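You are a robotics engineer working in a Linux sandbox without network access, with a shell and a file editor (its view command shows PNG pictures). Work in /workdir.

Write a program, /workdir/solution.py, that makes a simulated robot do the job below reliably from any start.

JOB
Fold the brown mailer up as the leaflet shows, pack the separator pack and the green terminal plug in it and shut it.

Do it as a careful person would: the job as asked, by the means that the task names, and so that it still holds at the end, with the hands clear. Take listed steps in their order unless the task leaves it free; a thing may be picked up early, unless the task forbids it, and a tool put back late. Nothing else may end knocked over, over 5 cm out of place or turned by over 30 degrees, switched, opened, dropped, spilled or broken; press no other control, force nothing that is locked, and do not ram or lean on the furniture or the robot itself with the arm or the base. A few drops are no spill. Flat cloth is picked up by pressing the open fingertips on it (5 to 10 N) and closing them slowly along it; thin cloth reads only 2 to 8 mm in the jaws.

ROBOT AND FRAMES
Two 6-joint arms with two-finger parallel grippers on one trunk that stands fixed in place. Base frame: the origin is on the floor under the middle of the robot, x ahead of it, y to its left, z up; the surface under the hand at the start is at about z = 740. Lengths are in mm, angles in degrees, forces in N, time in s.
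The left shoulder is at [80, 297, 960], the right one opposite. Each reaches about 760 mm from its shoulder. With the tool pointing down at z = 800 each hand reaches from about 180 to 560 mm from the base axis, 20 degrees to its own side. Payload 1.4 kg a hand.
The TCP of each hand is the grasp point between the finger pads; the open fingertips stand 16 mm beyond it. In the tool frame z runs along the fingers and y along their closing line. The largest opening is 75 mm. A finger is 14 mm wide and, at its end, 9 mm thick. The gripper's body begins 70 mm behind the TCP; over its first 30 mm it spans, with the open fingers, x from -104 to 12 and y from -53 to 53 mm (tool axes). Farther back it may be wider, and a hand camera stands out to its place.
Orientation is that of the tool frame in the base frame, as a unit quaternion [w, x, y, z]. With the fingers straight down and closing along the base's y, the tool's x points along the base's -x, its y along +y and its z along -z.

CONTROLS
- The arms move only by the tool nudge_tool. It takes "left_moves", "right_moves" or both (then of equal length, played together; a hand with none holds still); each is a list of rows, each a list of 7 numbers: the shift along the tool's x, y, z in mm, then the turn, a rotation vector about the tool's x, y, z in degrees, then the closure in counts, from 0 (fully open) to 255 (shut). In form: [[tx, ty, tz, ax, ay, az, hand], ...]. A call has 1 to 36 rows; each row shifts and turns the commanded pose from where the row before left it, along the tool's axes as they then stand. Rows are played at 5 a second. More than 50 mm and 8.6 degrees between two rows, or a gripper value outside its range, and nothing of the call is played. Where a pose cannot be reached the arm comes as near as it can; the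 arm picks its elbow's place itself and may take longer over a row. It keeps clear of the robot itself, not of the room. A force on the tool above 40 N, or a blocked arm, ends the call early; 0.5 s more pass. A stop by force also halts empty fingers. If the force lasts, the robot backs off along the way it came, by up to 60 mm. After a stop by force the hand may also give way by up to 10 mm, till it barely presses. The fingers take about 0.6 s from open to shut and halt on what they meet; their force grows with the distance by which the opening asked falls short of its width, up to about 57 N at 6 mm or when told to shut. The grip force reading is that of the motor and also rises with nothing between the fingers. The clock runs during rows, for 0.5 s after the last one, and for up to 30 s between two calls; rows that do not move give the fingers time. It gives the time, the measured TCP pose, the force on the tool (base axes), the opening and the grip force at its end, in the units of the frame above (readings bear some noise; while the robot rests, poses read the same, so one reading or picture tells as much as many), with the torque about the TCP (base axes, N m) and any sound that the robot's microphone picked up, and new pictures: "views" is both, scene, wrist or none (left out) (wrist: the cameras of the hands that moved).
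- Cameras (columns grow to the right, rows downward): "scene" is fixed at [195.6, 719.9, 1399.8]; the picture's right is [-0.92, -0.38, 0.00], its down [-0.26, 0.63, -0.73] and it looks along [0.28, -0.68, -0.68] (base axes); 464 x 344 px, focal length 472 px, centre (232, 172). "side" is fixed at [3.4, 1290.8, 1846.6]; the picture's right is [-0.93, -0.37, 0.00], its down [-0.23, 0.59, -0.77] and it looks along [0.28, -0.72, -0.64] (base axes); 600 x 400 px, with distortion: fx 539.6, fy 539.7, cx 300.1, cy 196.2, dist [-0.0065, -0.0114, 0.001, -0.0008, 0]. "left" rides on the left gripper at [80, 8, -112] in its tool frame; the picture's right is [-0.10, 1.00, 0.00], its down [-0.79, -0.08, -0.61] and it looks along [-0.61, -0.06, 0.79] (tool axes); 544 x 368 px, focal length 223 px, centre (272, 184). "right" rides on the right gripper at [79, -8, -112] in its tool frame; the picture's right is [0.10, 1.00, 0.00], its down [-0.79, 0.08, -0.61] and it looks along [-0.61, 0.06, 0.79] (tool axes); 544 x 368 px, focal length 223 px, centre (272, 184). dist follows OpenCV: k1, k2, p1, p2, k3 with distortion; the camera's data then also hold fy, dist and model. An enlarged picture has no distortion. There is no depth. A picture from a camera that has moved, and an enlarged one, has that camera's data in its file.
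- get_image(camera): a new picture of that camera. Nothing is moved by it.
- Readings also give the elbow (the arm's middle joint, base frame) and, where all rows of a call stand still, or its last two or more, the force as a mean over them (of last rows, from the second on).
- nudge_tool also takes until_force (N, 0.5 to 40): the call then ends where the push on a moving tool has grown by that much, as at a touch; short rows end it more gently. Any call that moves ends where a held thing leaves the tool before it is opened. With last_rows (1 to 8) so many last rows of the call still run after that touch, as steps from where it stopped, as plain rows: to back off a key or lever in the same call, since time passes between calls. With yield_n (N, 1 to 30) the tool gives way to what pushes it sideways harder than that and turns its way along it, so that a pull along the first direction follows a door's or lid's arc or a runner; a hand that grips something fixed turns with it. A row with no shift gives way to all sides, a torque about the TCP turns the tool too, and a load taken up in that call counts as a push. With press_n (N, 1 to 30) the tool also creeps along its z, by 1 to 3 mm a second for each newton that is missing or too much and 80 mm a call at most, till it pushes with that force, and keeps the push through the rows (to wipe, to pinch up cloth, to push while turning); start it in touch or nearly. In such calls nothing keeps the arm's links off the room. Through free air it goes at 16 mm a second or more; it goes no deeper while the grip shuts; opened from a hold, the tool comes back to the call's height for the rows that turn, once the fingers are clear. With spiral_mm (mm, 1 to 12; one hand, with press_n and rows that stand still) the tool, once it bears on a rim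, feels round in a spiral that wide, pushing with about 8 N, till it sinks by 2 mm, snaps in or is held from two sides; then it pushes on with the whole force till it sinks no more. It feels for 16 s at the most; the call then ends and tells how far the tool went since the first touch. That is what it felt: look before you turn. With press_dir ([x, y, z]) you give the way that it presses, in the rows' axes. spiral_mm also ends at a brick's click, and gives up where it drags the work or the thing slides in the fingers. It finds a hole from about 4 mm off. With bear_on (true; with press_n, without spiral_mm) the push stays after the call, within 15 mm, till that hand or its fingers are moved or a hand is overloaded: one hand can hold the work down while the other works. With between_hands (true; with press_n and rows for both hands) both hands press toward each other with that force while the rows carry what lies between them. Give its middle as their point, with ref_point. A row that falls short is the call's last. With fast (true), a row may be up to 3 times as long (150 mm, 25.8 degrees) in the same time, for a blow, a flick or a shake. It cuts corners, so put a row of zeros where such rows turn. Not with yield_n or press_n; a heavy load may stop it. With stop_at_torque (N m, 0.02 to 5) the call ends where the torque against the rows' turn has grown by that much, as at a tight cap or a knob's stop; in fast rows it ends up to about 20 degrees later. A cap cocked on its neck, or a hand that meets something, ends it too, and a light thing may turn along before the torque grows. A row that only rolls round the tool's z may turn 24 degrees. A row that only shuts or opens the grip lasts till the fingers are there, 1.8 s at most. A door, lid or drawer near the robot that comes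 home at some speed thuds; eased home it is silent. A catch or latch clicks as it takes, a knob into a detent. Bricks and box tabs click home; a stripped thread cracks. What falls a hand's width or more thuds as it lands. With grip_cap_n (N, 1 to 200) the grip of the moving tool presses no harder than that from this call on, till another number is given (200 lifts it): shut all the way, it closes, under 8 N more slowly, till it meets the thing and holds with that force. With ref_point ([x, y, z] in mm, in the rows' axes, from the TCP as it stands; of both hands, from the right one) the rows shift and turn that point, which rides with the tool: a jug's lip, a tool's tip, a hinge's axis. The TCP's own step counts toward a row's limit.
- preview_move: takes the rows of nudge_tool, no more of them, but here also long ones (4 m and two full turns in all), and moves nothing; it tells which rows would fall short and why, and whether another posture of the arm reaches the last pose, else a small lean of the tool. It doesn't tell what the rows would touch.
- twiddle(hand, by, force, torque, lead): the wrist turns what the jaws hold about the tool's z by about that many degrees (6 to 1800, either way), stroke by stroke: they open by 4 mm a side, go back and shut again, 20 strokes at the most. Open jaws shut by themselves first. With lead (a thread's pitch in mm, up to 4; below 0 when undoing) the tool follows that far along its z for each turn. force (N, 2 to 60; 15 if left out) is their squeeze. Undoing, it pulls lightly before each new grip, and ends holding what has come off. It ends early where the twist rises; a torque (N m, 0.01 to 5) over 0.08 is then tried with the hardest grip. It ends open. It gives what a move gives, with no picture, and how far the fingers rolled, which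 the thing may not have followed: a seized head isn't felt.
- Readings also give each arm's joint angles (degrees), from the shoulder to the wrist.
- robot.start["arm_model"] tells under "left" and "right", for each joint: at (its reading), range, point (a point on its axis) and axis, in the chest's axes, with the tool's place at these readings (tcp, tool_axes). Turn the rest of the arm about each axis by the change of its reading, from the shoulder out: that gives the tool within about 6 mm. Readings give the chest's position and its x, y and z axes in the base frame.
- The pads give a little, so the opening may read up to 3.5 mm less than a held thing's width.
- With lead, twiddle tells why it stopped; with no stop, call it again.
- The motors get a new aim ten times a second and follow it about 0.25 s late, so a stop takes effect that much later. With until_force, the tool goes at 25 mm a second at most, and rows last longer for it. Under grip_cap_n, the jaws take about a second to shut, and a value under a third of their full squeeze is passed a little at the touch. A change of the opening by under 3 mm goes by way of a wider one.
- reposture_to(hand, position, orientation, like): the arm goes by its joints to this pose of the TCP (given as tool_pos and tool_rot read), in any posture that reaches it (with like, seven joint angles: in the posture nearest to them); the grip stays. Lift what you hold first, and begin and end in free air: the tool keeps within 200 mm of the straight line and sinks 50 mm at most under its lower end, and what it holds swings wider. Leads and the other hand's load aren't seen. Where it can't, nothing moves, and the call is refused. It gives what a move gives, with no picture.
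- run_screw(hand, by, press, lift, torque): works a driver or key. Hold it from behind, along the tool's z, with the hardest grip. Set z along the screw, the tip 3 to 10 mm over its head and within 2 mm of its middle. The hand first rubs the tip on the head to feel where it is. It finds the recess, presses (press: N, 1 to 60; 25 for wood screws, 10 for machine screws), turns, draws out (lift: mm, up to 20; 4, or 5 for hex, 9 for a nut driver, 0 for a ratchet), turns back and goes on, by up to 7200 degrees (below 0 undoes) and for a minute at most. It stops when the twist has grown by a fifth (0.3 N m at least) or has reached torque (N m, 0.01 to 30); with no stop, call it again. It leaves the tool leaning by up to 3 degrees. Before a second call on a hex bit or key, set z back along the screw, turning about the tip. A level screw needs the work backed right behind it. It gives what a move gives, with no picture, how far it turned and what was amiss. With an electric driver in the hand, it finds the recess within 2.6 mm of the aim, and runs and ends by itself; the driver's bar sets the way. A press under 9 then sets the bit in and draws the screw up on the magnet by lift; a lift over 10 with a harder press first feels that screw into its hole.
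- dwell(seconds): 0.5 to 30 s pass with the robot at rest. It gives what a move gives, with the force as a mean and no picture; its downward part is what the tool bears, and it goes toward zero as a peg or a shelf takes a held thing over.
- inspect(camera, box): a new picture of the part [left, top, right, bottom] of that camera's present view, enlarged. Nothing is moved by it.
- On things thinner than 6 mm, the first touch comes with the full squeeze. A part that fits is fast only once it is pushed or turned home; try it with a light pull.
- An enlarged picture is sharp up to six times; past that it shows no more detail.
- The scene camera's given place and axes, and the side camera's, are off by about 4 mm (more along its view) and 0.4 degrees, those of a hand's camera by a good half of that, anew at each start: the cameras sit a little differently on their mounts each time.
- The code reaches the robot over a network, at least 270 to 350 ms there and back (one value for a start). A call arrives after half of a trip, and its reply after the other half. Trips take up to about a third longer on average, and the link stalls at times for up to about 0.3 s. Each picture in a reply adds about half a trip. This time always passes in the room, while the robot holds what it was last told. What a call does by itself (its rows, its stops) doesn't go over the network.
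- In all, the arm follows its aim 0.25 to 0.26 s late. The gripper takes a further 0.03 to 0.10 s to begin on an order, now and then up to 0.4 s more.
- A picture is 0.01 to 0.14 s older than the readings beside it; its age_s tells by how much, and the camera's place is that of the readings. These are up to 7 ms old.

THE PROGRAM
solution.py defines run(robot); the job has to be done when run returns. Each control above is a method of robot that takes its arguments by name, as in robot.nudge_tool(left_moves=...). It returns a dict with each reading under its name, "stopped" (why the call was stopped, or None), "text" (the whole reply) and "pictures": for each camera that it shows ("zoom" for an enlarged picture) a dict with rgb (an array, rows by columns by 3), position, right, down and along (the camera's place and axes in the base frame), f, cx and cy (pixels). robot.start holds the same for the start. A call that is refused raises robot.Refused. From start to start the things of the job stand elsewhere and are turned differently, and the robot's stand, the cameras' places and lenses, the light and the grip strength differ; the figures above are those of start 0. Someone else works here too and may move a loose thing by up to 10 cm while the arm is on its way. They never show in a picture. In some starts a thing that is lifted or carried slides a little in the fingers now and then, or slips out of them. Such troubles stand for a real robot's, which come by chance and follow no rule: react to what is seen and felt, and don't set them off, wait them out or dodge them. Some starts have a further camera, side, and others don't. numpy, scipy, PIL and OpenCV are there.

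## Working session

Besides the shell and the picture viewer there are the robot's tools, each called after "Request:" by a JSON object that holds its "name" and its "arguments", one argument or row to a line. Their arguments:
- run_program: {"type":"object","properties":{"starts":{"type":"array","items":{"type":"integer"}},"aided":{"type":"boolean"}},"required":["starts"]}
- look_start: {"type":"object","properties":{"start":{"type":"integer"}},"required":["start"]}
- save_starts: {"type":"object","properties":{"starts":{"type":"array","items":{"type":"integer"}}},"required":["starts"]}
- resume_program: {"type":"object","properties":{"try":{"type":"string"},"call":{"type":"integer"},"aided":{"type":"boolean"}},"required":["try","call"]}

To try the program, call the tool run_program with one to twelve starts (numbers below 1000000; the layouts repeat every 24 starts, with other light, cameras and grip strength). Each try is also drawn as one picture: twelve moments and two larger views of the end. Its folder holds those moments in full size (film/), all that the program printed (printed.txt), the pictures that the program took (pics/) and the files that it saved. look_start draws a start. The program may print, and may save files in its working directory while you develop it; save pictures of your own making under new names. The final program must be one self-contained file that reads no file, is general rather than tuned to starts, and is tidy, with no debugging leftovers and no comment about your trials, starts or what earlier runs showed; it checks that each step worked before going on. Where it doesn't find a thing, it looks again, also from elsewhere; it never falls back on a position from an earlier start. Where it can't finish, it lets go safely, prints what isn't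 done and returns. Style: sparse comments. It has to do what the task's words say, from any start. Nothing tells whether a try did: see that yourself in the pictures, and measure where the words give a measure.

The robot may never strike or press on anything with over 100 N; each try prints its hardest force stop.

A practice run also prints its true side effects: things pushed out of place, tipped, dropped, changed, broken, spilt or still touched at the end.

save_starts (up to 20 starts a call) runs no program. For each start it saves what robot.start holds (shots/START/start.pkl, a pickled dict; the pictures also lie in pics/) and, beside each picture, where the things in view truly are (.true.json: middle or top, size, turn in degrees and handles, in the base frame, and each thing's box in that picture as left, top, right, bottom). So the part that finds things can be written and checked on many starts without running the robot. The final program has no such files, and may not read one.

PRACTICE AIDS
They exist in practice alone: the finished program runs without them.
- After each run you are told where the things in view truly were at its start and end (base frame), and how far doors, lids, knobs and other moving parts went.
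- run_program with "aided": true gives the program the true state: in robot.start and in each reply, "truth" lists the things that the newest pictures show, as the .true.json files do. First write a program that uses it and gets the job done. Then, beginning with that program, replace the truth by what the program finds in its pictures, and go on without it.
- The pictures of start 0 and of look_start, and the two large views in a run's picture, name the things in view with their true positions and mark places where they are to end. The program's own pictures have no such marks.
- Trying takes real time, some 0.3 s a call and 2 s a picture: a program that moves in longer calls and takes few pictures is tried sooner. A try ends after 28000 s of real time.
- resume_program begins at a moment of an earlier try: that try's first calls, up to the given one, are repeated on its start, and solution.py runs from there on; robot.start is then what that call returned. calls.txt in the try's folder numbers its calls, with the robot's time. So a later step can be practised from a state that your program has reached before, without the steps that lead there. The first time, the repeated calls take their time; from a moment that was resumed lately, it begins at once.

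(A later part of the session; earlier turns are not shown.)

```bash
cd /workdir; cat src/b_box.py src/c_vision.py src/c_wpush.py
```

```text
# ---------------------------------------------------------------- the mailer

# In the mailer's frame x runs to its right and y toward the lid.
CARD = 1.5
HALF_WIDTH, HALF_DEPTH, HEIGHT = 85.6, 53.4, 60.0
Panel = namedtuple("Panel", "parent hinge heading outline")


def both_halves(half):
    return half + [(-x, y) for x, y in half[::-1]]


def make_panels():
    ear = [(83.4, 55.3), (129, 55.3), (132.7, 59), (132.7, 96), (108, 109.7), (83.4, 111.3)]
    panels = {
        "base": Panel(None, (0, 0), 0, both_halves([(85.6, -53.4), (85.6, 53.4)])),
        "front wall": Panel("base", (0, -53.4), 270, both_halves([(4, -102.7), (9, -106.7), (11, -113), (83.4, -113), (83.4, -53.4)])),
        "back wall": Panel("base", (0, 53.4), 90, both_halves([(83.4, 53.4), (83.4, 113.5)])),
        "lid": Panel("back wall", (0, 113.5), 90, both_halves([(77.8, 113.5), (77.8, 218)])),
        "tuck flap": Panel("lid", (0, 218), 90, both_halves([(73.5, 218), (73.5, 249), (71.5, 258.5), (66.5, 266), (59, 270.5), (51, 272)])),
    }
    for hand, s in SIDE.items():
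        for name, parent, x, outline in (
                ("front ear", "front wall", 83.4, [(x, -y) for x, y in ear[::-1]]),
                ("back ear", "back wall", 83.4, ear),
                ("outer wall", "base", 85.6, [(85.6, -54), (145.9, -54), (145.9, 54), (85.6, 54)]),
                ("wall top", hand + " outer wall", 145.9, [(145.9, -51.3), (150.6, -51.3), (150.6, 51.3), (145.9, 51.3)]),
                ("inner wall", hand + " wall top", 150.6, [(150.6, -51.3), (208.8, -48.8), (208.8, 48.8), (150.6, 51.3)]),
                ("lid wing", "lid", 77.8, [(77.8, 115), (84, 115), (95, 120), (103, 126), (112, 135), (121, 146), (129.4, 159),
                                           (129.4, 194.5), (77.8, 212.5)])):
            panels[f"{hand} {name}"] = Panel(parent, (s * x, 0), 90 - 90 * s, [(s * x, y) for x, y in outline[::s]])
    return panels


PANELS = make_panels()


def unfold(frame, angles):
    """For each panel, the frame that takes its flat outline to where it stands."""
    frames = {None: frame.sub(0, 0, z=CARD / 2)}
    for name, panel in PANELS.items():
        parent, pivot = frames[panel.parent], np.array([*panel.hinge, 0])
        Q = rot(np.array([sin(panel.heading), -cos(panel.heading), 0]) * angles.get(name, 0))
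        frames[name] = Frame(parent(*(pivot - Q @ pivot)), parent.R @ Q)
    return frames

# ---------------------------------------------------------------- seeing

class View:
    """A picture, the pose of its camera, and its colours measured against the table's."""

    def __init__(self, picture, arm=None):
        self.f, self.centre = picture["f"], np.array([picture["cx"], picture["cy"]]) - 0.5
        self.camera = Frame(picture["position"], np.array([picture[k] for k in ("right", "down", "along")]).T)
        self.size = np.array(picture["rgb"].shape[1::-1])
        r, g, b = np.log(cv2.GaussianBlur(picture["rgb"].astype(np.float32), (0, 0), 0.7) + 10).transpose(2, 0, 1)
        light, warm, green = (r + g + b) / 3, r - b, g - (r + b) / 2
        bright = light > np.percentile(light, 70)
        table = bright & (warm <= np.percentile(warm[bright], 40))
        self.light, self.warm, self.green = (c - np.median(c[table]) for c in (light, warm, green))
        self.card = (self.warm > 0.27) & (self.green < 0.12 + 0.15 * self.warm)
        self.bare = (np.abs(self.warm) < 0.2) & (self.light > -0.7)
        if arm:
            p, R = arm.measured
            self.hand, self.q, self.terms = arm.name, arm.q, error_terms(arm.name, arm.q)
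            self.mount = Frame((self.camera.origin - p) @ R, R.T @ self.camera.R)
            self.camera = self.placed(arm.errors, arm.camera_error)
        self.nominal = self.camera

    def placed(self, errors, camera_error):
        p, R = forward(self.hand, self.q + (errors * self.terms).sum(0))[:2]
        return Frame(p + R @ (self.mount.origin + camera_error[:3]), R @ rot(camera_error[3:]) @ self.mount.R)

    def project(self, points, camera=None):
        d = (camera or self.camera).local(points)
        return d[..., :2] / np.maximum(d[..., 2:], 1) * self.f + self.centre

    def rays(self, pixels):
        return np.c_[(pixels - self.centre) / self.f, np.ones(len(pixels))] @ self.camera.R.T

    def shows(self, pixels, border=2):
        return ((pixels >= border) & (pixels < self.size - 1 - border)).all(-1)

    def sample(self, image, pixels):
        return map_coordinates(image.astype(np.float32), [pixels[..., 1], pixels[..., 0]], order=1, mode="nearest")


def edge_samples():
    """Points along the panels' edges and along the slots and slits: owner, place, tangent, whether in a slit."""
    samples, names = [], list(PANELS)
    for i, panel in enumerate(PANELS.values()):
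        corners = np.array([(x, y, 0) for x, y in panel.outline])
        for a, b in zip(corners, np.roll(corners, -1, 0)):
            length = np.linalg.norm(b - a)
            for t in np.linspace(0, 1, int(length / 4) + 2)[1:-1] if length > 7 else ():
                p = a + (b - a) * t
                if abs(p[0]) < 208 or not 15 < abs(p[1]) < 41:
                    samples.append((i, p, (b - a) / length, False))
    for hand, s in SIDE.items():
        for end, k in (("front", -1), ("back", 1)):
            samples += [(0, (s * 81.2, k * y, 0), (0, 1, 0), True) for y in range(21, 37, 3)]
            samples += [(names.index(f"{hand} {end} ear"), (s * x, k * 54.7, 0), (1, 0, 0), True) for x in range(90, 128, 4)]
    return map(np.array, zip(*samples))


def panel_masks():
    masks = np.zeros((len(PANELS), 600, 600), np.uint8)
    for mask, panel in zip(masks, PANELS.values()):
        cv2.fillPoly(mask, [np.round((np.array(panel.outline) + 300) * 16).astype(np.int32)], 1, shift=4)
    return masks.astype(bool)


EDGE_OWNER, EDGE_POINTS, EDGE_TANGENTS, EDGE_SLIT = edge_samples()
INNER, OUTLINE, SLIT = range(3)
MASKS = panel_masks()


class Shape:
    """The mailer at a pose with its hinges at given angles."""

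    def __init__(self, frame, angles):
        frames = unfold(frame, angles)
        self.origins, self.axes = (np.array([getattr(frames[n], k) for n in PANELS]) for k in ("origin", "R"))
        self.points = self.origins[EDGE_OWNER] + np.einsum("nij,nj->ni", self.axes[EDGE_OWNER], EDGE_POINTS)

    def hit(self, view, pixels):
        """The nearest panel at each pixel, or -1."""
        start = np.einsum("pi,pij->pj", view.camera.origin - self.origins, self.axes)[:, None]
        way = view.rays(pixels) @ self.axes
        depth = -start[..., 2] / np.where(way[..., 2] == 0, 1e-9, way[..., 2])
        x, y = np.clip(start[..., :2] + way[..., :2] * depth[..., None] + 300.5, 0, 599).astype(int).transpose(2, 0, 1)
        depth = np.where(MASKS[np.arange(len(PANELS))[:, None], y, x] & (depth > 0), depth, np.inf)
        return np.where(np.isfinite(depth.min(0)), depth.argmin(0), -1)

    def edges(self, view):
        """The edge samples in sight: their numbers, pixels, outward normals and kinds."""
        pixels = view.project(self.points)
        along = view.project(self.points + np.einsum("nij,nj->ni", self.axes[EDGE_OWNER], EDGE_TANGENTS)) - pixels
        normals = along[:, ::-1] * [1, -1] / (np.linalg.norm(along, axis=1, keepdims=True) + 1e-9)
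        ahead, behind = (self.hit(view, pixels + s * normals) for s in (2.5, -2.5))
        normals[ahead == EDGE_OWNER] *= -1
        beyond = np.where(ahead == EDGE_OWNER, behind, ahead)
        far = self.hit(view, pixels + 5 * normals)
        level = np.abs((self.axes[beyond, :, 2] * self.axes[EDGE_OWNER, :, 2]).sum(1))
        outline = (beyond < 0) & (far < 0)
        edge = ((ahead == EDGE_OWNER) != (behind == EDGE_OWNER)) & (outline | (beyond >= 0) & (level < 0.85))
        slit = ((ahead == EDGE_OWNER) | (behind == EDGE_OWNER)) & (beyond >= 0) & (level > 0.998)
        seen = np.where(EDGE_SLIT, slit, edge) & view.shows(pixels)
        return np.flatnonzero(seen), pixels[seen], normals[seen], np.where(EDGE_SLIT, SLIT, outline)[seen]


def find_edges(view, pixels, normals, kinds, reach):
    """Looks along each normal for the edge; gives its offset in pixels and its strength, 1 for a plain one."""
    s = np.arange(-reach - 4.5, reach + 4.6, 0.5)
    line = pixels[:, None] + normals[:, None] * s[:, None]
    light, warm = view.sample(view.light, line), view.sample(view.warm, line)
    inside, outside, tone = np.s_[:, 4:-14], np.s_[:, 14:-4], warm + light / 2
    rise, fade = light[outside] - light[inside], warm[inside] - warm[outside]
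    on_table = (light[outside] > -1) & (rise > 0) & (warm[inside] > 0.27) & (warm[outside] < 0.3)
    on_card = np.minimum(warm[inside], warm[outside]) > 0.27
    banks = np.minimum(tone[:, :-18], tone[:, 18:])
    dip = (banks - tone[:, 9:-9]) * (np.minimum(warm[:, :-18], warm[:, 18:]) > 0.27)
    strength = np.choose(kinds[:, None], [np.abs(rise) * on_card / 0.12, np.clip(fade, 0, 0.5) * on_table / 0.2, dip / 0.1])
    rows, best = np.arange(len(pixels)), np.argmax(strength * (1 - 0.3 * np.abs(s[9:-9]) / max(reach, 3)), 1)
    window = rows[:, None], best[:, None] + np.arange(18)
    step = np.diff(light)[window] * np.where(kinds == OUTLINE, 1, np.sign(rise[rows, best]))[:, None] * (np.abs(np.arange(18) - 8.5) < 5)
    hollow = banks[rows, best, None] - (tone[:, 1:] + tone[:, :-1])[window] / 2
    weight = np.maximum(np.where(kinds[:, None] == SLIT, hollow, step), 0) ** 2 + 1e-9
    return (weight * (s[window[1]] + 0.25)).sum(1) / weight.sum(1), strength[rows, best]


def carried_by(hinges):
    """Which edge samples move with any of these hinges."""
    moving = set(hinges)
    for name, panel in PANELS.items():
        if panel.parent in moving:
            moving.add(name)
    return np.array([name in moving for name in PANELS])[EDGE_OWNER]


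def match(view, shape, reach, unsure=()):
    numbers, pixels, normals, kinds = shape.edges(view)
    offset, strength = find_edges(view, pixels, normals, kinds, reach)
    found = (strength > 1) & ~carried_by(unsure)[numbers] & ((kinds != INNER) | (reach < 6))
    return numbers[found], (pixels + normals * offset[:, None])[found], normals[found]


def misfit(view, shape, matched, camera=None):
    numbers, pixels, normals = matched
    return ((view.project(shape.points[numbers], camera) - pixels) * normals).sum(1)


def find_blank(views):
    """The flat blank's frame, from a plan of the table that all views add to."""
    cell = 4
    x, y = np.meshgrid(np.arange(-100, 900, cell), np.arange(-560, 560, cell))
    grid = np.dstack([x, y, np.full(x.shape, TABLE)])
    plan, seen = np.zeros(x.shape, np.float32), np.ones(x.shape, np.float32)
    for view in views:
        pixels = view.project(grid)
        vote = view.sample(view.card.astype(np.float32) - view.bare, pixels) * view.shows(pixels)
        plan, seen = plan + vote, seen + np.abs(vote)
    blank = MASKS.any(0).astype(np.uint8)
    stencil = cv2.resize(2 * blank.astype(np.float32) - cv2.dilate(blank, np.ones((45, 45))), None, fx=1 / cell, fy=1 / cell, interpolation=cv2.INTER_AREA)
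    middle, best = 300 / cell - 0.5, (-np.inf,)
    for turn in range(-180, 180, 4):
        turned = cv2.warpAffine(stencil, cv2.getRotationMatrix2D((middle, middle), -turn, 1), stencil.shape)
        _, score, _, (i, j) = cv2.minMaxLoc(cv2.matchTemplate(plan / seen, turned, cv2.TM_CCORR))
        best = max(best, (score / np.abs(stencil).sum(), x[0, i] + middle * cell, y[j, 0] + middle * cell, turn))
    return WORLD.sub(*best[1:]), best[0]


def moved(frame, x):
    return Frame(frame.origin + x[:3], rot(x[3:6]) @ frame.R)


def refine(residuals, x, scale, rounds=2):
    """Robust least squares from x, with x itself as the residuals of the prior; gives the covariance too."""
    for _ in range(rounds):
        r = residuals(x)
        J = np.array([residuals(x + d) - r for d in np.eye(len(x)) * 1e-3]).T * 1e3
        step = np.zeros(len(x))
        for _ in range(5):
            weighted = J.T / (1 + ((r + J @ step) / scale) ** 2)
            covariance = np.linalg.inv(weighted @ J + np.eye(len(x)))
            step = -covariance @ (weighted @ r + x)
        x = x + step
    return x, covariance


def resect(view, shape):
    """Where the camera must be to see the shape as it does, and how firmly each direction is known."""
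    start, x, spread = view.camera, np.zeros(6), 30
    for reach in (30, 20, 12, 6, 4, 3):
        matched = match(view, shape, reach)
        x, covariance = refine(lambda x: misfit(view, shape, matched, moved(start, x * spread)), x, reach / 6)
        view.camera = moved(start, x * spread)
    close = np.abs(misfit(view, shape, matched)) < 1
    found, view.camera = view.camera, start
    return (found, covariance * spread ** 2 * 0.6) if close.sum() > max(45, 0.7 * len(close)) else None


def calibrate(arms, views, blank):
    """Fits the joints' errors, the cameras' mounts and the blank's pose to views of the flat blank."""
    spread = np.r_[[3.0] * 6, [1.0] * 6, [2.0] * 6, [2.0] * 3, [0.25] * 3]
    floor, sights = np.diag([0.7, 0.7, 0.7, 0.2, 0.2, 0.2]) ** 2, []
    for view in views:
        found = resect(view, Shape(blank, {}))
        if found:
            sights.append((view, found[0], np.linalg.cholesky(np.linalg.inv(found[1] + floor)).T))

    def unpack(x):
        parts = {h: (p[:18].reshape(3, 6), p[18:]) for h, p in zip(HANDS, x[3:].reshape(2, -1) * spread)}
        return blank.sub(*x[:3] * 30), parts

    def residuals(x):
        frame, parts = unpack(x)
        out = np.zeros((len(sights), 6))
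        for row, (view, seen, weight) in zip(out, sights):
            camera = view.placed(*parts[view.hand])
            row[:] = weight @ np.r_[blank(*frame.local(camera.origin)) - seen.origin, unrot(blank.R @ frame.R.T @ camera.R @ seen.R.T)]
        return out.ravel()

    x = np.zeros(3 + 2 * len(spread))
    for scale in (50, 10, 4):
        x = refine(residuals, x, scale, 1)[0]
    frame, parts = unpack(x)
    for hand, (errors, camera_error) in parts.items():
        arms[hand].recalibrate(errors, camera_error)
    for view in views:
        view.camera = view.nominal = view.placed(*parts[view.hand])
    good = np.linalg.norm(residuals(x).reshape(-1, 6), axis=1) < 7
    return frame, {h: int(sum(ok and s[0].hand == h for ok, s in zip(good, sights))) for h in HANDS}


def track(views, frame, angles, free=(), unsure=(), reaches=(5, 3), spread=15):
    """Refines the mailer's pose, the free hinges' angles and the cameras; gives how many edges fit, and their share."""
    x = np.zeros(3 + len(free) + 6 * len(views))
    starts = [view.nominal for view in views]

    def state(x):
        turned = {name: angles.get(name, 0) + 10 * a for name, a in zip(free, x[3:])}
        return frame.sub(*x[:3] * [spread, spread, spread / 2]), {**angles, **turned}

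    def cameras(x):
        for start, e in zip(starts, x[3 + len(free):].reshape(-1, 6)):
            Q, arm = rot(0.4 * e[3:]), 130 * start.R[:, 2]
            yield Frame(start.origin + 1.2 * e[:3] + arm - Q @ arm, Q @ start.R)

    def residuals(x):
        shape = Shape(*state(x))
        return np.concatenate([misfit(view, shape, m, c) for view, m, c in zip(views, matches, cameras(x))]) / 2

    for reach in reaches:
        matches = [match(view, Shape(*state(x)), reach, unsure) for view in views]
        x = refine(residuals, x, reach / 8)[0]
        for view, camera in zip(views, cameras(x)):
            view.camera = camera
    close = np.abs(residuals(x)) < 0.7
    return *state(x), int(close.sum()), close.mean() if len(close) else 0


def evidence(views, shape, hinge):
    """How well the pictures bear out the edges that move with this hinge."""
    wanted, score = carried_by([hinge]), 0
    for view in views:
        numbers, pixels, normals, kinds = shape.edges(view)
        hand = view.sample(view.warm + view.light, pixels - 3 * normals) < -0.9
        keep = wanted[numbers] & (kinds != SLIT) & ~hand
        offset, strength = find_edges(view, pixels[keep], normals[keep], kinds[keep], 1.5)
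        score += (np.clip(strength / 1.6, 0, 1) * (np.abs(offset) < 2) - 0.4).sum()
    return score

# ---------------------------------------------------------------- sliding the flat blank

FRICTION_CENTRE, FRICTION_RADIUS = 70j, 140.0
BLANK_HULL = np.array([complex(x, y) for x, y in both_halves([(45, -113), (133, -113), (211, -50), (211, 50), (170, 122), (130, 195), (65, 272)])])
Shove = namedtuple("Shove", "place out shifts turns")


def make_shoves():
    """Strokes of a fingertip in a corner of the blank, and how the blank follows; points are complex numbers."""
    shoves = []
    for s in (1, -1):
        for x, y, out, cone in ((138.5, -60, -45, 56), (138.5, 60, 45, 56), (79.5, 220, 50, 50), (215, 0, 0, 24),
                                (50, -119, -90, 24), (190, -56, -90, 24), (190, 56, 90, 24), (135.5, 177, 0, 20)):
            place, away = complex(s * x, y), complex(s * cos(out), sin(out))
            for off in np.linspace(-cone, cone, 1 + 2 * round(cone / 14)):
                push, arm = -away * np.exp(1j * np.radians(off)), place - FRICTION_CENTRE
                spin = (arm.conjugate() * push).imag / FRICTION_RADIUS ** 2 + 1e-9
                pole = FRICTION_CENTRE + 1j * push / spin
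                for length in (8, 15, 25, 40, 60, 85, 120, 170):
                    turns = np.exp(1j * np.linspace(0, 1, 7) * np.sign(spin) * length / abs(place - pole))
                    if length < 100 or cone > 40:
                        shoves.append(Shove(place, away, pole * (1 - turns), turns))
    return shoves


SHOVES = make_shoves()


def planar(frame):
    return complex(*frame.origin[:2]), complex(*frame.R[:2, 0])


def reach_cost(hand, points):
    """Far strokes cost more, most of all outward ones, in which the fingertip digs into the table."""
    r = np.abs(points - complex(*FOOT[hand][:2]))
    cost = np.maximum(r - 400, 0) / 15 + np.maximum(280 - points.real, 0) / 4
    outward = np.maximum(r[..., -1] - r.min(-1), 0) * np.clip((r[..., -1] - 380) / 60, 0.1, 1) / 2
    return np.where((points.real > 240) & (r > 220) & (r < 570), cost, np.inf).max(-1) + outward


def plan_shove(box, goal, keep_off, failed, beam=40):
    """The first of a few strokes that bring the blank nearest to the goal, and the hand for it."""
    places, shifts, turns = (np.array([getattr(s, k) for s in SHOVES]) for k in ("place", "shifts", "turns"))
    shifts, turns = shifts[:, ::3], turns[:, ::3]
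    effort = 14 + np.abs(shifts[:, -1] + (turns[:, -1] - 1) * places) / 25
    (at, heading), (goal_at, goal_heading) = planar(box), planar(goal)
    far_goal = goal_at.real + 280
    far = max((at + heading * BLANK_HULL).real.max(), far_goal) + 3
    at, heading, spent, first, best = np.array([at]), np.array([heading]), np.zeros(1), None, (np.inf, None, None)
    for _ in range(5):
        ats, headings = at[:, None, None] + heading[:, None, None] * shifts, heading[:, None, None] * turns
        reach = np.array([reach_cost(h, ats + headings * places[:, None]) for h in HANDS])
        hull = ats[..., 1:, None] + headings[..., 1:, None] * BLANK_HULL
        centre = ats[..., -1] + headings[..., -1] * FRICTION_CENTRE
        cost = spent[:, None] + effort + reach.min(0) + 3 * np.maximum(hull.real.max((-1, -2)) - far, 0) + np.maximum(340 - centre.real, 0)
        cost += np.maximum(hull[..., -1, :].real.max(-1) - far_goal, 0) / 8
        for thing in keep_off:
            cost += np.maximum(90 - np.abs(hull - thing).min((-1, -2)), 0)
        if first is None:
            cost += 1000 * np.isin(places, failed)
        miss = np.hypot(np.abs(centre - goal_at - goal_heading * FRICTION_CENTRE), 170 * np.angle(headings[..., -1] / goal_heading))
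        i, j = np.unravel_index(np.argsort((cost + 1.5 * miss).ravel())[:beam], cost.shape)
        first = [(SHOVES[b], HANDS[reach[:, a, b].argmin()]) if first is None else first[a] for a, b in zip(i, j)]
        at, heading, spent = ats[i, j, -1], headings[i, j, -1], cost[i, j]
        score = spent + 4 * miss[i, j]
        if score.min() < best[0]:
            best = score.min(), *first[score.argmin()]
    return best[1:]


def reaching(hand, p, least=0):
    """Fingers down at a point, the camera outward, the hand leaning toward its shoulder as far as it must."""
    side = WORLD.sub(0, 0, -90).side(hand)
    way = (FOOT[hand] - p) @ side.R
    return side.tool(0, np.clip((np.hypot(*way[:2]) - 450) / 3.2, least, 50), azimuth(way))
```

```bash
cd /workdir; cat src/c_xitems.py src/d_skills.py; sed -n 1,330p src/e_job.py
```

```text
# ---------------------------------------------------------------- the things to pack

# An item is known by the colour of its mark: the plug's whole body, the pack's label.
Item = namedtuple("Item", "name length width mark warmth spot")
ITEM_HEIGHT, GRASP_HEIGHT, PACKING_LEAN = 18, 7, 32
ITEMS = (Item("separator pack", 72, 44, (57, 30, 0), (0.8, 9), -21),
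         Item("green terminal plug", 61, 24, (61, 24, 18), (-2, 0.25), 29))
ROUND = np.array([(cos(a), sin(a)) for a in range(0, 360, 10)]).T
HAND_CORNERS = np.array([(x, y, -z) for x, w, z in ((90, 15, 140), (95, 15, 120), (12, 53, 86), (-104, 53, 86), (10, 55, 45), (-45, 50, 55))
                         for y in (-w, w)])


def corners(length, width, height=0):
    return np.array([(x * length / 2, y * width / 2, ITEM_HEIGHT - z) for x in (-1, 1) for y in (-1, 1) for z in (0, height)])


def fit_item(view, pixels, item, floor):
    """The item's frame whose mark best fills the outline of these pixels, and the misfit in mm."""
    ray = view.rays(pixels.mean(0)[None])[0]
    depth = (TABLE + floor + ITEM_HEIGHT - view.camera.origin[2]) / min(ray[2], -1e-3)
    x, y, _ = view.camera.origin + depth * ray
    if not (140 < x < 780 and abs(y) < 620):
        return None, np.inf
    extent, mark, best = (pixels @ ROUND).max(0), corners(*item.mark), (None, np.inf)
    for turn in (0, 60, 120):
        def place(e):
            return WORLD.sub(x + 40 * e[0], y + 40 * e[1], turn + 60 * e[2], floor)

        def residuals(e):
            outline = view.project(place(e).origin + mark @ place(e).R.T) @ ROUND
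            return (outline.max(0) + e[3] / 5 - extent) * depth / view.f
        e = refine(residuals, np.zeros(4), 5, 5)[0]
        best = min(best, (place(e), residuals(e).std() + abs(e[3]) / 5 * depth / view.f / 2 + depth / 1000), key=lambda fit: fit[1])
    return best


def find_item(views, item, floor=0, most=3):
    best = None, most
    for view in views:
        mask = (view.green > 0.3) & (view.warm > item.warmth[0]) & (view.warm < item.warmth[1])
        mask = cv2.morphologyEx(mask.astype(np.uint8), cv2.MORPH_CLOSE, np.ones((3, 3)))
        for contour in cv2.findContours(mask, cv2.RETR_EXTERNAL, cv2.CHAIN_APPROX_NONE)[0]:
            if len(contour) > 16:
                best = min(best, fit_item(view, contour[:, 0].astype(float), item, floor), key=lambda fit: fit[1])
    return best[0]


def plan_grasp(arm, item, place):
    """The hand's axes for an item, and whether they suit packing; far or near items are gripped askew or lengthwise."""
    options = []
    for end, skew, lean in product((0, 180, 90, 270), (0, 10, -10, 20, -20, 30, -30, 37, -37), (PACKING_LEAN, 20, 40, 47, 54, 5, -10)):
        R, lengthwise = place.tool(end + skew, lean), end % 180 > 0
        hand = place(0, 0, GRASP_HEIGHT) + HAND_CORNERS @ R.T
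        if lengthwise and (item.length > 65 or abs(skew) > 10) or ((hand[:, 0] < 190) & (hand[:, 2] < 875)).any():
            continue
        margin = min(arm.solve(Aim(place(0, 0, z), R))[2] for z in (GRASP_HEIGHT, 100))
        if margin > 5:
            options.append((2 * abs(skew) + abs(lean - PACKING_LEAN) / 10 + 15 * lengthwise + 0.5 / margin, R))
    if not options:
        raise Trouble(f"the {item.name} is out of reach")
    cost, R = min(options, key=lambda option: option[0])
    return R, cost < 0.2

# ---------------------------------------------------------------- folding moves

def hinge_of(box, hand, name, along=0):
    """A frame on a flat flap's hinge, its x toward the free edge, and the flap's length."""
    panel = PANELS[name]
    x, y = np.abs(panel.hinge[0]), panel.hinge[1]
    frame = box.side(hand).sub(x, along) if x else box.side(hand).sub(along, y, panel.heading)
    return frame, np.abs(np.subtract(panel.outline, panel.hinge) @ [cos(panel.heading), sin(panel.heading)]).max()


def astride(hinge, length, camera, lean, width=75, rocked=-1.5, z=1, grip=OPEN, press=0, share=0.1):
    """An open hand over a flat flap: the far finger pins the card behind the hinge, the near one is at the edge."""
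    tilt = ry(-rocked)
    p = hinge(length + 2.5 - 75, 0, z) + hinge.R @ tilt @ [width / 2, 0, 5.5 * sin(lean)]
    return Aim(p, hinge.tool(camera, lean, first=tilt), grip, -press * UP, (share - 0.5) * width * hinge.R @ tilt[:, 0])


def round_hinge(length, angle, preload=6, depth=12):
    """Where a fingertip pushes a flap to an angle: below its edge at first, then on its outer face."""
    t = np.clip((angle - 80) / 50, 0, 1)
    edge = np.array([length * cos(angle) - preload, 0, max(length * sin(angle) - depth, 6)])
    face = np.array([(length - depth - 1) * cos(angle) + 4 * sin(angle), 0, (length - depth - 1) * sin(angle) + 4])
    return edge * (1 - t) + face * t


def between(start, end, step=9):
    return np.linspace(start, end, int(abs(end - start) / step) + 2)


def sweep(hinge, length, start, end, preload=6, width=0):
    return [Aim(hinge(*round_hinge(length, a, preload) - [width / 2, 0, 0])) for a in between(start, end)]


def edgewise(flap, x, y, heading, camera, out=0):
    """A hand that pinches a flap, its tips at a point of the flat outline; it comes from a heading, its camera to one side."""
    along, across = (flap.R @ [cos(a), sin(a), 0] for a in (heading, heading + 90 * camera))
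    return Aim(flap(x, y, 0) + out * along, np.array([across, np.cross(-along, across), -along]).T)


def on_back_ear(box, hand, wall, slant, spot, out=0, ear=90):
    """The tips lie at a spot up the wall and out from it; with no slant the hand stands square to the wall."""
    flap = unfold(box.side(hand), {"back wall": wall, "right back ear": ear})["right back ear"]
    return edgewise(flap, 83.4 + spot[1], HALF_DEPTH + spot[0], slant, -1, out)


def on_front_wall(box, wall, out=0, spot=(-51, 24)):
    return edgewise(unfold(box, {"front wall": wall})["front wall"], spot[0], -HALF_DEPTH - spot[1], 270, -1, out)


def on_lid(box, hand, angles, out=0, panel="lid", spot=(40, 203)):
    return edgewise(unfold(box.side(hand), angles)[panel], *spot, 45, -1, out)


def posed(angles, lid, tuck=0):
    """The angles with the lid at a tilt from upright, whatever the back wall's."""
    return {**angles, "lid": lid + 90 - angles["back wall"], "tuck flap": tuck}


def on_tuck(box, angles, off=0, lean=42):
    """The shut fingers' tip on the tuck's outer face."""
    flap = unfold(box, angles)["tuck flap"]
    slant = angles["back wall"] + angles["lid"] + angles["tuck flap"] - 180 - lean
    return Aim(flap(0, 218 + 33, -off - CARD / 2 - 5.5 * abs(sin(slant))), box.tool(270, lean), SHUT)


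def tipped(box, angle):
    """The mailer rocked back on its back wall's hinge."""
    pivot, Q = np.array([0, HALF_DEPTH, 0]), rx(-angle)
    return Frame(box(*(pivot - Q @ pivot)), box.R @ Q)


def blend(a, b, t):
    return a.sub(*a.local(b.origin)[:2] * t, azimuth(b.R[:, 0] @ a.R) * t)

# ---------------------------------------------------------------- the job

SURVEY = ((190, 0, 130, 270, 10, None), (140, 60, 80, 270, 30, None), (140, -10, 70, 270, 25, 0), (125, 20, 70, 240, 0, None),
          (130, 0, 70, 305, 0, None), (155, 30, 140, 0, 0, None), (130, -60, 80, 0, 25, None), (155, 60, 90, 22, 10, 0),
          (200, 110, 120, 315, 30, None))
VANTAGES = ((240, 20, 200, 270, 5), (330, 110, 200, 270, 10), (280, 70, 190, 350, 5), (300, 70, 190, 195, 5), (165, 20, 200, 300, 20))
FLAT_SPOT = WORLD.sub(312, 0, -90)
TURN_SPOT = WORLD.sub(314, -5, -118)
PASS_SPOT = WORLD.sub(347, -15, -135)
CREASE_SPOT = WORLD.sub(388, -25, -135)
BEND_SPOT = WORLD.sub(355, 35, -45)
PACK_SPOT = WORLD.sub(395, 0, -90)
TUCK_SPOT = WORLD.sub(475, -80, -38)
WORK_SPOT = WORLD.sub(425, 0, -90)
EAR_SPOT = (21, 22)
LOCKING_GRIPS = ((10, -4, 16), (7, -3, 20), (10, -4, 23), (13, -7, 23), (7, -5, 23), (10, -6, 23), (7, -1, 23), (13, -8, 23))
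NONE = np.zeros(3)


class Job:
    def __init__(self, robot):
        self.robot, self.arms = robot, Arms(robot)
        self.box, self.angles, self.places = None, {}, {}

    def views(self, *hands):
        return [View(self.robot.get_image(camera=h)["pictures"][h], self.arms[h]) for h in hands]

    def look(self, *hands, scan={}, free=()):
        """Updates the mailer's pose; hinges in scan are sought over a range of angles, free ones near their last."""
        views = self.views(*hands)
        box, angles, *_ = track(views, self.box, self.angles, unsure=list(scan), reaches=(14, 8, 5))
        for name, (low, high) in scan.items():
            angles[name] = max(between(low, high, 2.5), key=lambda a: evidence(views, Shape(box, {**angles, name: a}), name))
        self.box, self.angles, count, share = track(views, box, angles, [*scan, *free])
        return count, share

    def survey(self):
        """Finds the blank and the items, and learns the arms' errors from many views of the blank."""
        pictures = self.robot.start["pictures"]
        views = [View(pictures["scene"])] + [View(pictures[h], self.arms[h]) for h in HANDS]
        for _ in range(3):
            stand = WORLD.sub(350, np.clip(find_blank(views)[0].origin[1], -60, 80), -90)
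            views = []
            for x, y, z, *attitude in SURVEY:
                self.arms.move({h: [Aim(stand.side(h)(x, y, z), stand.side(h).tool(*attitude), OPEN)] for h in HANDS},
                               step=35, turn=7, swing=True, wait=2)
                views += self.views(*HANDS)
            self.box, seen = calibrate(self.arms, views, find_blank(views)[0])
            self.note("survey", seen)
            if min(seen.values()) >= 7:
                break
        if min(seen.values()) < 4:
            raise Trouble("the blank was not seen clearly")
        self.places = {item: find_item(views, item, most=4) for item in ITEMS}

    def locate(self, item):
        """Where an item lies; if that is not known, it is sought from one place after another."""
        for x, y, z, *attitude in 2 * VANTAGES:
            if self.places[item]:
                return self.places[item]
            self.arms.move({h: [Aim(FLAT_SPOT.side(h)(x, y, z), FLAT_SPOT.side(h).tool(*attitude), OPEN, NONE)] for h in HANDS},
                           step=35, swing=True, wait=2)
            views = self.views(*HANDS) + [View(self.robot.get_image(camera="scene")["pictures"]["scene"])]
            self.places[item] = find_item(views, item, most=5)
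        raise Trouble(f"the {item.name} is nowhere to be seen")

    def pick(self, item):
        """Grips an item, looking again on the way down; gives the hand, and whether its grip suits packing."""
        arms = self.arms
        for _ in range(8):
            hand = "left" if self.locate(item).origin[1] > 0 else "right"
            R, square = plan_grasp(arms[hand], item, self.places[item])
            self.aside(OTHER[hand], out=300)
            for height, most in ((100, 35), (36, 12)):
                before = self.places[item]
                arms.go(hand, Aim(before(0, 0, height), R, OPEN, NONE), step=35, swing=height > 50, wait=2, grip_cap_n=200)
                place = self.places[item] = find_item(self.views(hand), item, most=4)
                self.note(item.name, place and (before.local(place.origin), azimuth(place.R[:, 0] @ before.R)))
                turn = place and wrap(2 * azimuth(place.R[:, 0] @ before.R)) / 2
                if not place or np.linalg.norm(place.origin - before.origin) > most or abs(turn) > 8:
                    break
                R = rz(turn) @ R
            else:
                with suppress(Stopped):
                    arms.go(hand, Aim(place(0, 0, 28), R), wait=1)
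                    arms.settle(hand)
                    arms.go(hand, Aim(place(0, 0, GRASP_HEIGHT)), step=8, wait=1)
                    arms.settle(hand, tries=2)
                    arms.go(hand, Aim(grip=SHUT), wait=9, grip_cap_n=30)
                    self.note("gripped", arms[hand].width, place.local(arms[hand].pose()[0]))
                    if arms[hand].width > 14:
                        return hand, square
                arms.go(hand, Aim(grip=OPEN), wait=2, grip_cap_n=200)
            if height < 50:
                self.rise(hand)
        raise Trouble(f"the {item.name} could not be picked up")

    def put_down(self, hand, p):
        arms = self.arms
        arms.go(hand, Aim(p + 18 * UP), wait=1)
        arms.settle(hand, tries=2)
        arms.go(hand, Aim(p), step=6, wait=2)
        arms.go(hand, Aim(grip=gap(arms[hand].width + 12)), wait=2, grip_cap_n=200)
        arms.go(hand, Aim(p + 15 * UP), Aim(p + 85 * UP))

    def set_aside(self, item, hand):
        """Carries a held item, just over the table, to where it is out of the way and easy to grip."""
        arm, side = self.arms[hand], -SIDE[hand]
        at, heading = planar(self.box)
        spot = WORLD.sub(390, side * np.clip((side * (at + heading * BLANK_HULL).imag).max() + 90, 390, 480))
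        self.arms.go(hand, Aim(arm.aim.p + 16 * UP), Aim(spot(0, 0, GRASP_HEIGHT + 18), rz(180 - azimuth(arm.aim.R[:, 0])) @ arm.aim.R))
        self.put_down(hand, spot(0, 0, GRASP_HEIGHT))
        self.arms.go(hand, Aim(grip=OPEN), wait=2)
        self.places[item] = find_item(self.views(hand), item, most=4)

    def put_in(self, item, hand):
        arms, side = self.arms, self.box.side(hand)
        arms.go(hand, Aim(arms[hand].aim.p + 16 * UP), Aim(side(220, -25, 30), self.box.tool(270, PACKING_LEAN)), wait=2)
        self.look(hand, free=["back wall", "lid"])
        arms.go(hand, Aim(self.box.side(hand)(170, -25, 92)), Aim(self.box(item.spot, -15, 92)), Aim(self.box(item.spot, 0, 85)), wait=1)
        arms.settle(hand, tries=2)
        self.put_down(hand, self.box(item.spot, 0, GRASP_HEIGHT + CARD))
        arms.go(hand, Aim(self.box(item.spot, -45, 200), self.box.tool(270, 15), OPEN), wait=2)
        self.look(hand, free=["back wall", "lid"])
        self.places[item] = find_item(self.views(hand), item, CARD, 4)
        arms.go(hand, Aim(side(200, -45, 200)))

    def shift(self, item, packing=False):
        """Takes an item into the mailer or aside; one that slips on the way is looked for anew."""
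        hand, square = self.pick(item)
        try:
            (self.put_in if packing and square else self.set_aside)(item, hand)
        except Stopped:
            self.release(hand)
            self.places[item] = find_item(self.views(hand), item, most=4)

    def is_clear(self, item):
        place = self.locate(item).origin
        at, heading = planar(self.box)
        near = np.abs(at + heading * BLANK_HULL - complex(*place[:2])).min()
        return abs(place[1]) > 340 and near > 70 and abs(self.box.local(place)[0]) > 200

    def is_packed(self, item):
        place = self.locate(item)
        x, y, _ = self.box.local(place.origin + corners(item.length, item.width) @ place.R.T).T
        self.note(item.name, x.min().round(), x.max().round(), y.min().round(), y.max().round())
        return np.abs(x).max() < HALF_WIDTH and np.abs(y).max() < HALF_DEPTH + 10

    def clear_table(self):
        for item in ITEMS:
            for _ in range(4):
                if self.is_clear(item):
                    break
                self.shift(item)
                if abs(self.locate(item).origin[1]) > 360:
                    break

    def pack(self):
        for item in ITEMS:
            for _ in range(6):
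                self.shift(item, packing=True)
                if self.is_packed(item):
                    break
            else:
                raise Trouble(f"the {item.name} is not in the mailer")

    def release(self, hand):
        """Opens a hand a little and draws it back the way its fingers point."""
        arm = self.arms[hand]
        p, R = arm.pose()
        self.arms.go(hand, Aim(p, R, gap(arm.width + 14), NONE), wait=3, grip_cap_n=200, slippery=True)
        self.arms.go(hand, Aim(p - 50 * R[:, 2] + 40 * UP), wait=2)

    def aside(self, *hands, out=200):
        sides = {h: FLAT_SPOT.side(h) for h in hands}
        self.arms.move({h: [Aim(s(out, 10, 125), s.tool(310, 20), force=NONE)] for h, s in sides.items()}, step=35, swing=True)

    def find_flat(self, *hands):
        views = self.views(*hands)
        box, _, count, share = track(views, self.box, self.angles, reaches=(30, 20, 12, 6, 4, 3), spread=40)
        if count < 60 or share < 0.7:
            self.aside(*HANDS)
            views = self.views(*HANDS)
            box, _, count, share = track(views, find_blank(views)[0], self.angles, reaches=(14, 8, 5, 3))
        self.box = box
        return count, share

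    def shove(self, hand, shove):
        """One stroke of a fingertip against the blank's edge; none if the blank has moved meanwhile."""
        arms, start, path = self.arms, shove.place + 11 * shove.out, shove.shifts + shove.turns * shove.place
        first, last = (np.linalg.norm((self.box(p.real, p.imag, 0) - FOOT[hand])[:2]) for p in (start, path[-1]))

        def at(place, z, force=NONE):
            p = self.box(place.real, place.imag, z)
            return Aim(p, reaching(hand, p, -15 if last > first + 5 else 0), SHUT, force)

        def tip():
            return complex(*self.box.local(arms[hand].pose()[0])[:2])
        arms.go(hand, at(start, 70), step=35, swing=True, wait=2)
        before = self.box
        self.find_flat(hand)
        if np.linalg.norm(self.box.origin - before.origin) > 20 or arms[hand].aim.p[2] > TABLE + 80:
            return
        arms.go(hand, at(start, 8), wait=1)
        arms.settle(hand, tries=1)
        arms.go(hand, *[at(p, -1, -1.5 * UP) for p in (start, *path)], step=10, wait=2)
        lag = path[-1] - tip()
        if 3 < abs(lag) < 30:
            arms.go(hand, at(path[-1] + 0.9 * lag, 0, -UP), step=8, wait=2)
        self.note(hand[0], np.round(shove.place), np.round(path[-1]), round(last - first), self.box.local(arms[hand].pose()[0]), arms[hand].force @ self.box.R)
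        back = tip() + 4 * shove.out * shove.turns[-1]
        arms.go(hand, at(back, 8), at(back, 110), wait=2)
        self.box = self.box.sub(shove.shifts[-1].real, shove.shifts[-1].imag, np.degrees(np.angle(shove.turns[-1])))

    def slide(self):
        """Pushes the blank to where both hands can work on it."""
        used, failed = None, []
        for _ in range(24):
            off = FLAT_SPOT.local(self.box.origin)
            if abs(off[0]) < 14 and -12 < off[1] < 6 and abs(azimuth(self.box.R[:, 0] @ FLAT_SPOT.R)) < 4:
                return self.aside(*HANDS)
            shove, hand = plan_shove(self.box, FLAT_SPOT, [planar(p)[0] for p in self.places.values() if p], failed)
            if hand != used:
                self.aside(OTHER[hand], out=320)
            try:
                self.shove(hand, shove)
                used, failed = hand, []
            except Trouble as trouble:
                self.note(trouble)
                failed.append(shove.place)
                self.rise(hand)
                self.aside(hand)
            self.find_flat(hand)
        raise Trouble("the blank could not be slid into place")

    def pry(self, hand, name, along, lean, enough):
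        """Pinches a flat flap's edge and rocks the hand until the crease keeps the edge off the table."""
        arms = self.arms
        for attempt in range(14):
            def over(*args, **options):
                return astride(*hinge_of(self.box, hand, name, along + (0, 5, -5)[attempt % 3]), 270, lean, *args, **options)
            arms.go(hand, over(z=40), swing=not attempt, wait=2, grip_cap_n=200)
            self.look(hand, scan={name: (0, 40)})
            if self.angles[name] > enough:
                return
            rocked, share = -1.5, (0.5, 0.4, 0.6)[attempt % 3]
            try:
                arms.go(hand, over(z=15), over(z=9), over(z=5), step=15, wait=1)
                arms.settle(hand, tries=1)
                arms.go(hand, over(press=20, share=share), wait=1)
                arms.go(hand, over(70, grip=SHUT, press=20, share=share), wait=4, grip_cap_n=13)
                width = arms[hand].width
                if width > hinge_of(self.box, hand, name)[1]:
                    rocked = 30
                    arms.go(hand, *[over(width - 0.07 * a, a, grip=SHUT, press=18) for a in between(0, rocked, 6)])
                self.note(width)
            except Stopped as e:
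                self.note(e)
                rocked = min(rocked, 15)
            arms.go(hand, *[over(75, rocked, press=6)] * 2, over(75, rocked, z=25), grip_cap_n=200)
        raise Trouble(f"the {name} could not be lifted")

    def hold(self, hand, out, along, attitude, width=60, press=15, flat=False):
        """Pins the card with the fingertips; a flat blank is checked first and, if it has moved, slid back."""
        for _ in range(4):
            before, side = self.box, self.box.side(hand)
            self.arms.go(hand, Aim(side(out, along, 90), side.tool(*attitude), gap(width)), swing=True, wait=2 * flat)
            if flat:
                self.find_flat(hand)
            if np.linalg.norm(self.box.origin - before.origin) < 15 and abs(azimuth(self.box.R[:, 0] @ before.R)) < 6:
                break
            self.slide()
        side = self.box.side(hand)
        self.arms.go(hand, *[Aim(side(out, along, z)) for z in (18, 11, 6)], Aim(side(out, along, 3), force=-press * UP), wait=1)

    def rise(self, hand, height=70):
        self.arms.go(hand, Aim(self.arms[hand].aim.p + 5 * UP, force=NONE), Aim(self.arms[hand].aim.p + height * UP))

    def crease(self, hand, name, along, angle):
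        """Bends a pried side flap with one fingertip."""
        arms = self.arms
        for _ in range(3):
            hinge, length = hinge_of(self.box, hand, name, along)
            arms.go(hand, Aim(hinge(length + 14, 0, 80), hinge.tool(270, 30, 0), SHUT), *[Aim(hinge(length + 14, 0, z)) for z in (16, 5)], wait=1)
            arms.go(hand, *sweep(hinge, length, 10, 10), step=8, wait=1)
            arms.go(hand, *sweep(hinge, length, 10, angle), wait=4)
            back = sweep(hinge, length, angle - 4, 0.55 * angle, 0)
            arms.go(hand, *back, Aim(back[-1].p + 35 * hinge.R[:, 0]), Aim(hinge(length, 10, 100), hinge.tool(270, 15, 0), OPEN), wait=1)
            self.look(hand, scan={name: (0, 120)})
            if self.angles[name] > 80:
                return
            if self.angles[name] < 13:
                self.pry(hand, name, 80, 22, 13)
        raise Trouble(f"the {name} could not be creased")

    def grip_back_ear(self, hand, slant, spot):
        def on(out):
            wall = self.angles.get("back wall", 0)
            return on_back_ear(self.box, hand, wall, slant - out / 5, spot, out, min(self.angles[hand + " back ear"], 90))
        self.arms.go(hand, on(85)._replace(grip=gap(36)), swing=True, wait=2)
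        self.look(hand, free=[hand + " back ear", "back wall"])
        self.arms.go(hand, on(25), on(0), step=15, wait=1)
        self.arms.settle(hand)
        self.arms.go(hand, Aim(grip=SHUT), wait=3)

    def tip_back(self):
        """Creases the back wall by an ear and lays it flat again, which lifts the base and the front wall."""
        arms = self.arms

        def on(wall, slant=33, box=None):
            return on_back_ear(box or blend(PASS_SPOT, CREASE_SPOT, wall / 90), "right", wall, slant, EAR_SPOT)
        self.grip_back_ear("right", 3, EAR_SPOT)
        arms.go("right", *[on(0, 3, blend(a, b, t)) for a, b in ((self.box, TURN_SPOT), (TURN_SPOT, PASS_SPOT)) for t in np.linspace(0, 1, 6)], wait=1)
        arms.go("right", Aim(grip=gap(16)), Aim(), on(0), wait=1)
        arms.settle("right")
        arms.go("right", Aim(grip=SHUT), wait=3)
        self.note("regripped")
        arms.go("right", *[on(a)._replace(force=-3 * UP) for a in between(0, 90, 6)], wait=1)
        self.note("stroke")
        arms.dwell(20)
        arms.go("right", *map(on, between(84, 0, 6)), Aim(force=NONE), wait=1)
        self.box, self.angles["back wall"] = PASS_SPOT, 47
        self.note("tipped")

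    def raise_front(self):
        arms, start, tilt = self.arms, self.box, self.angles["back wall"]
        up = tipped(start, tilt)
        arms.go("left", on_front_wall(up, 0, 75)._replace(grip=gap(65)), swing=True, wait=1)
        self.note("before")
```

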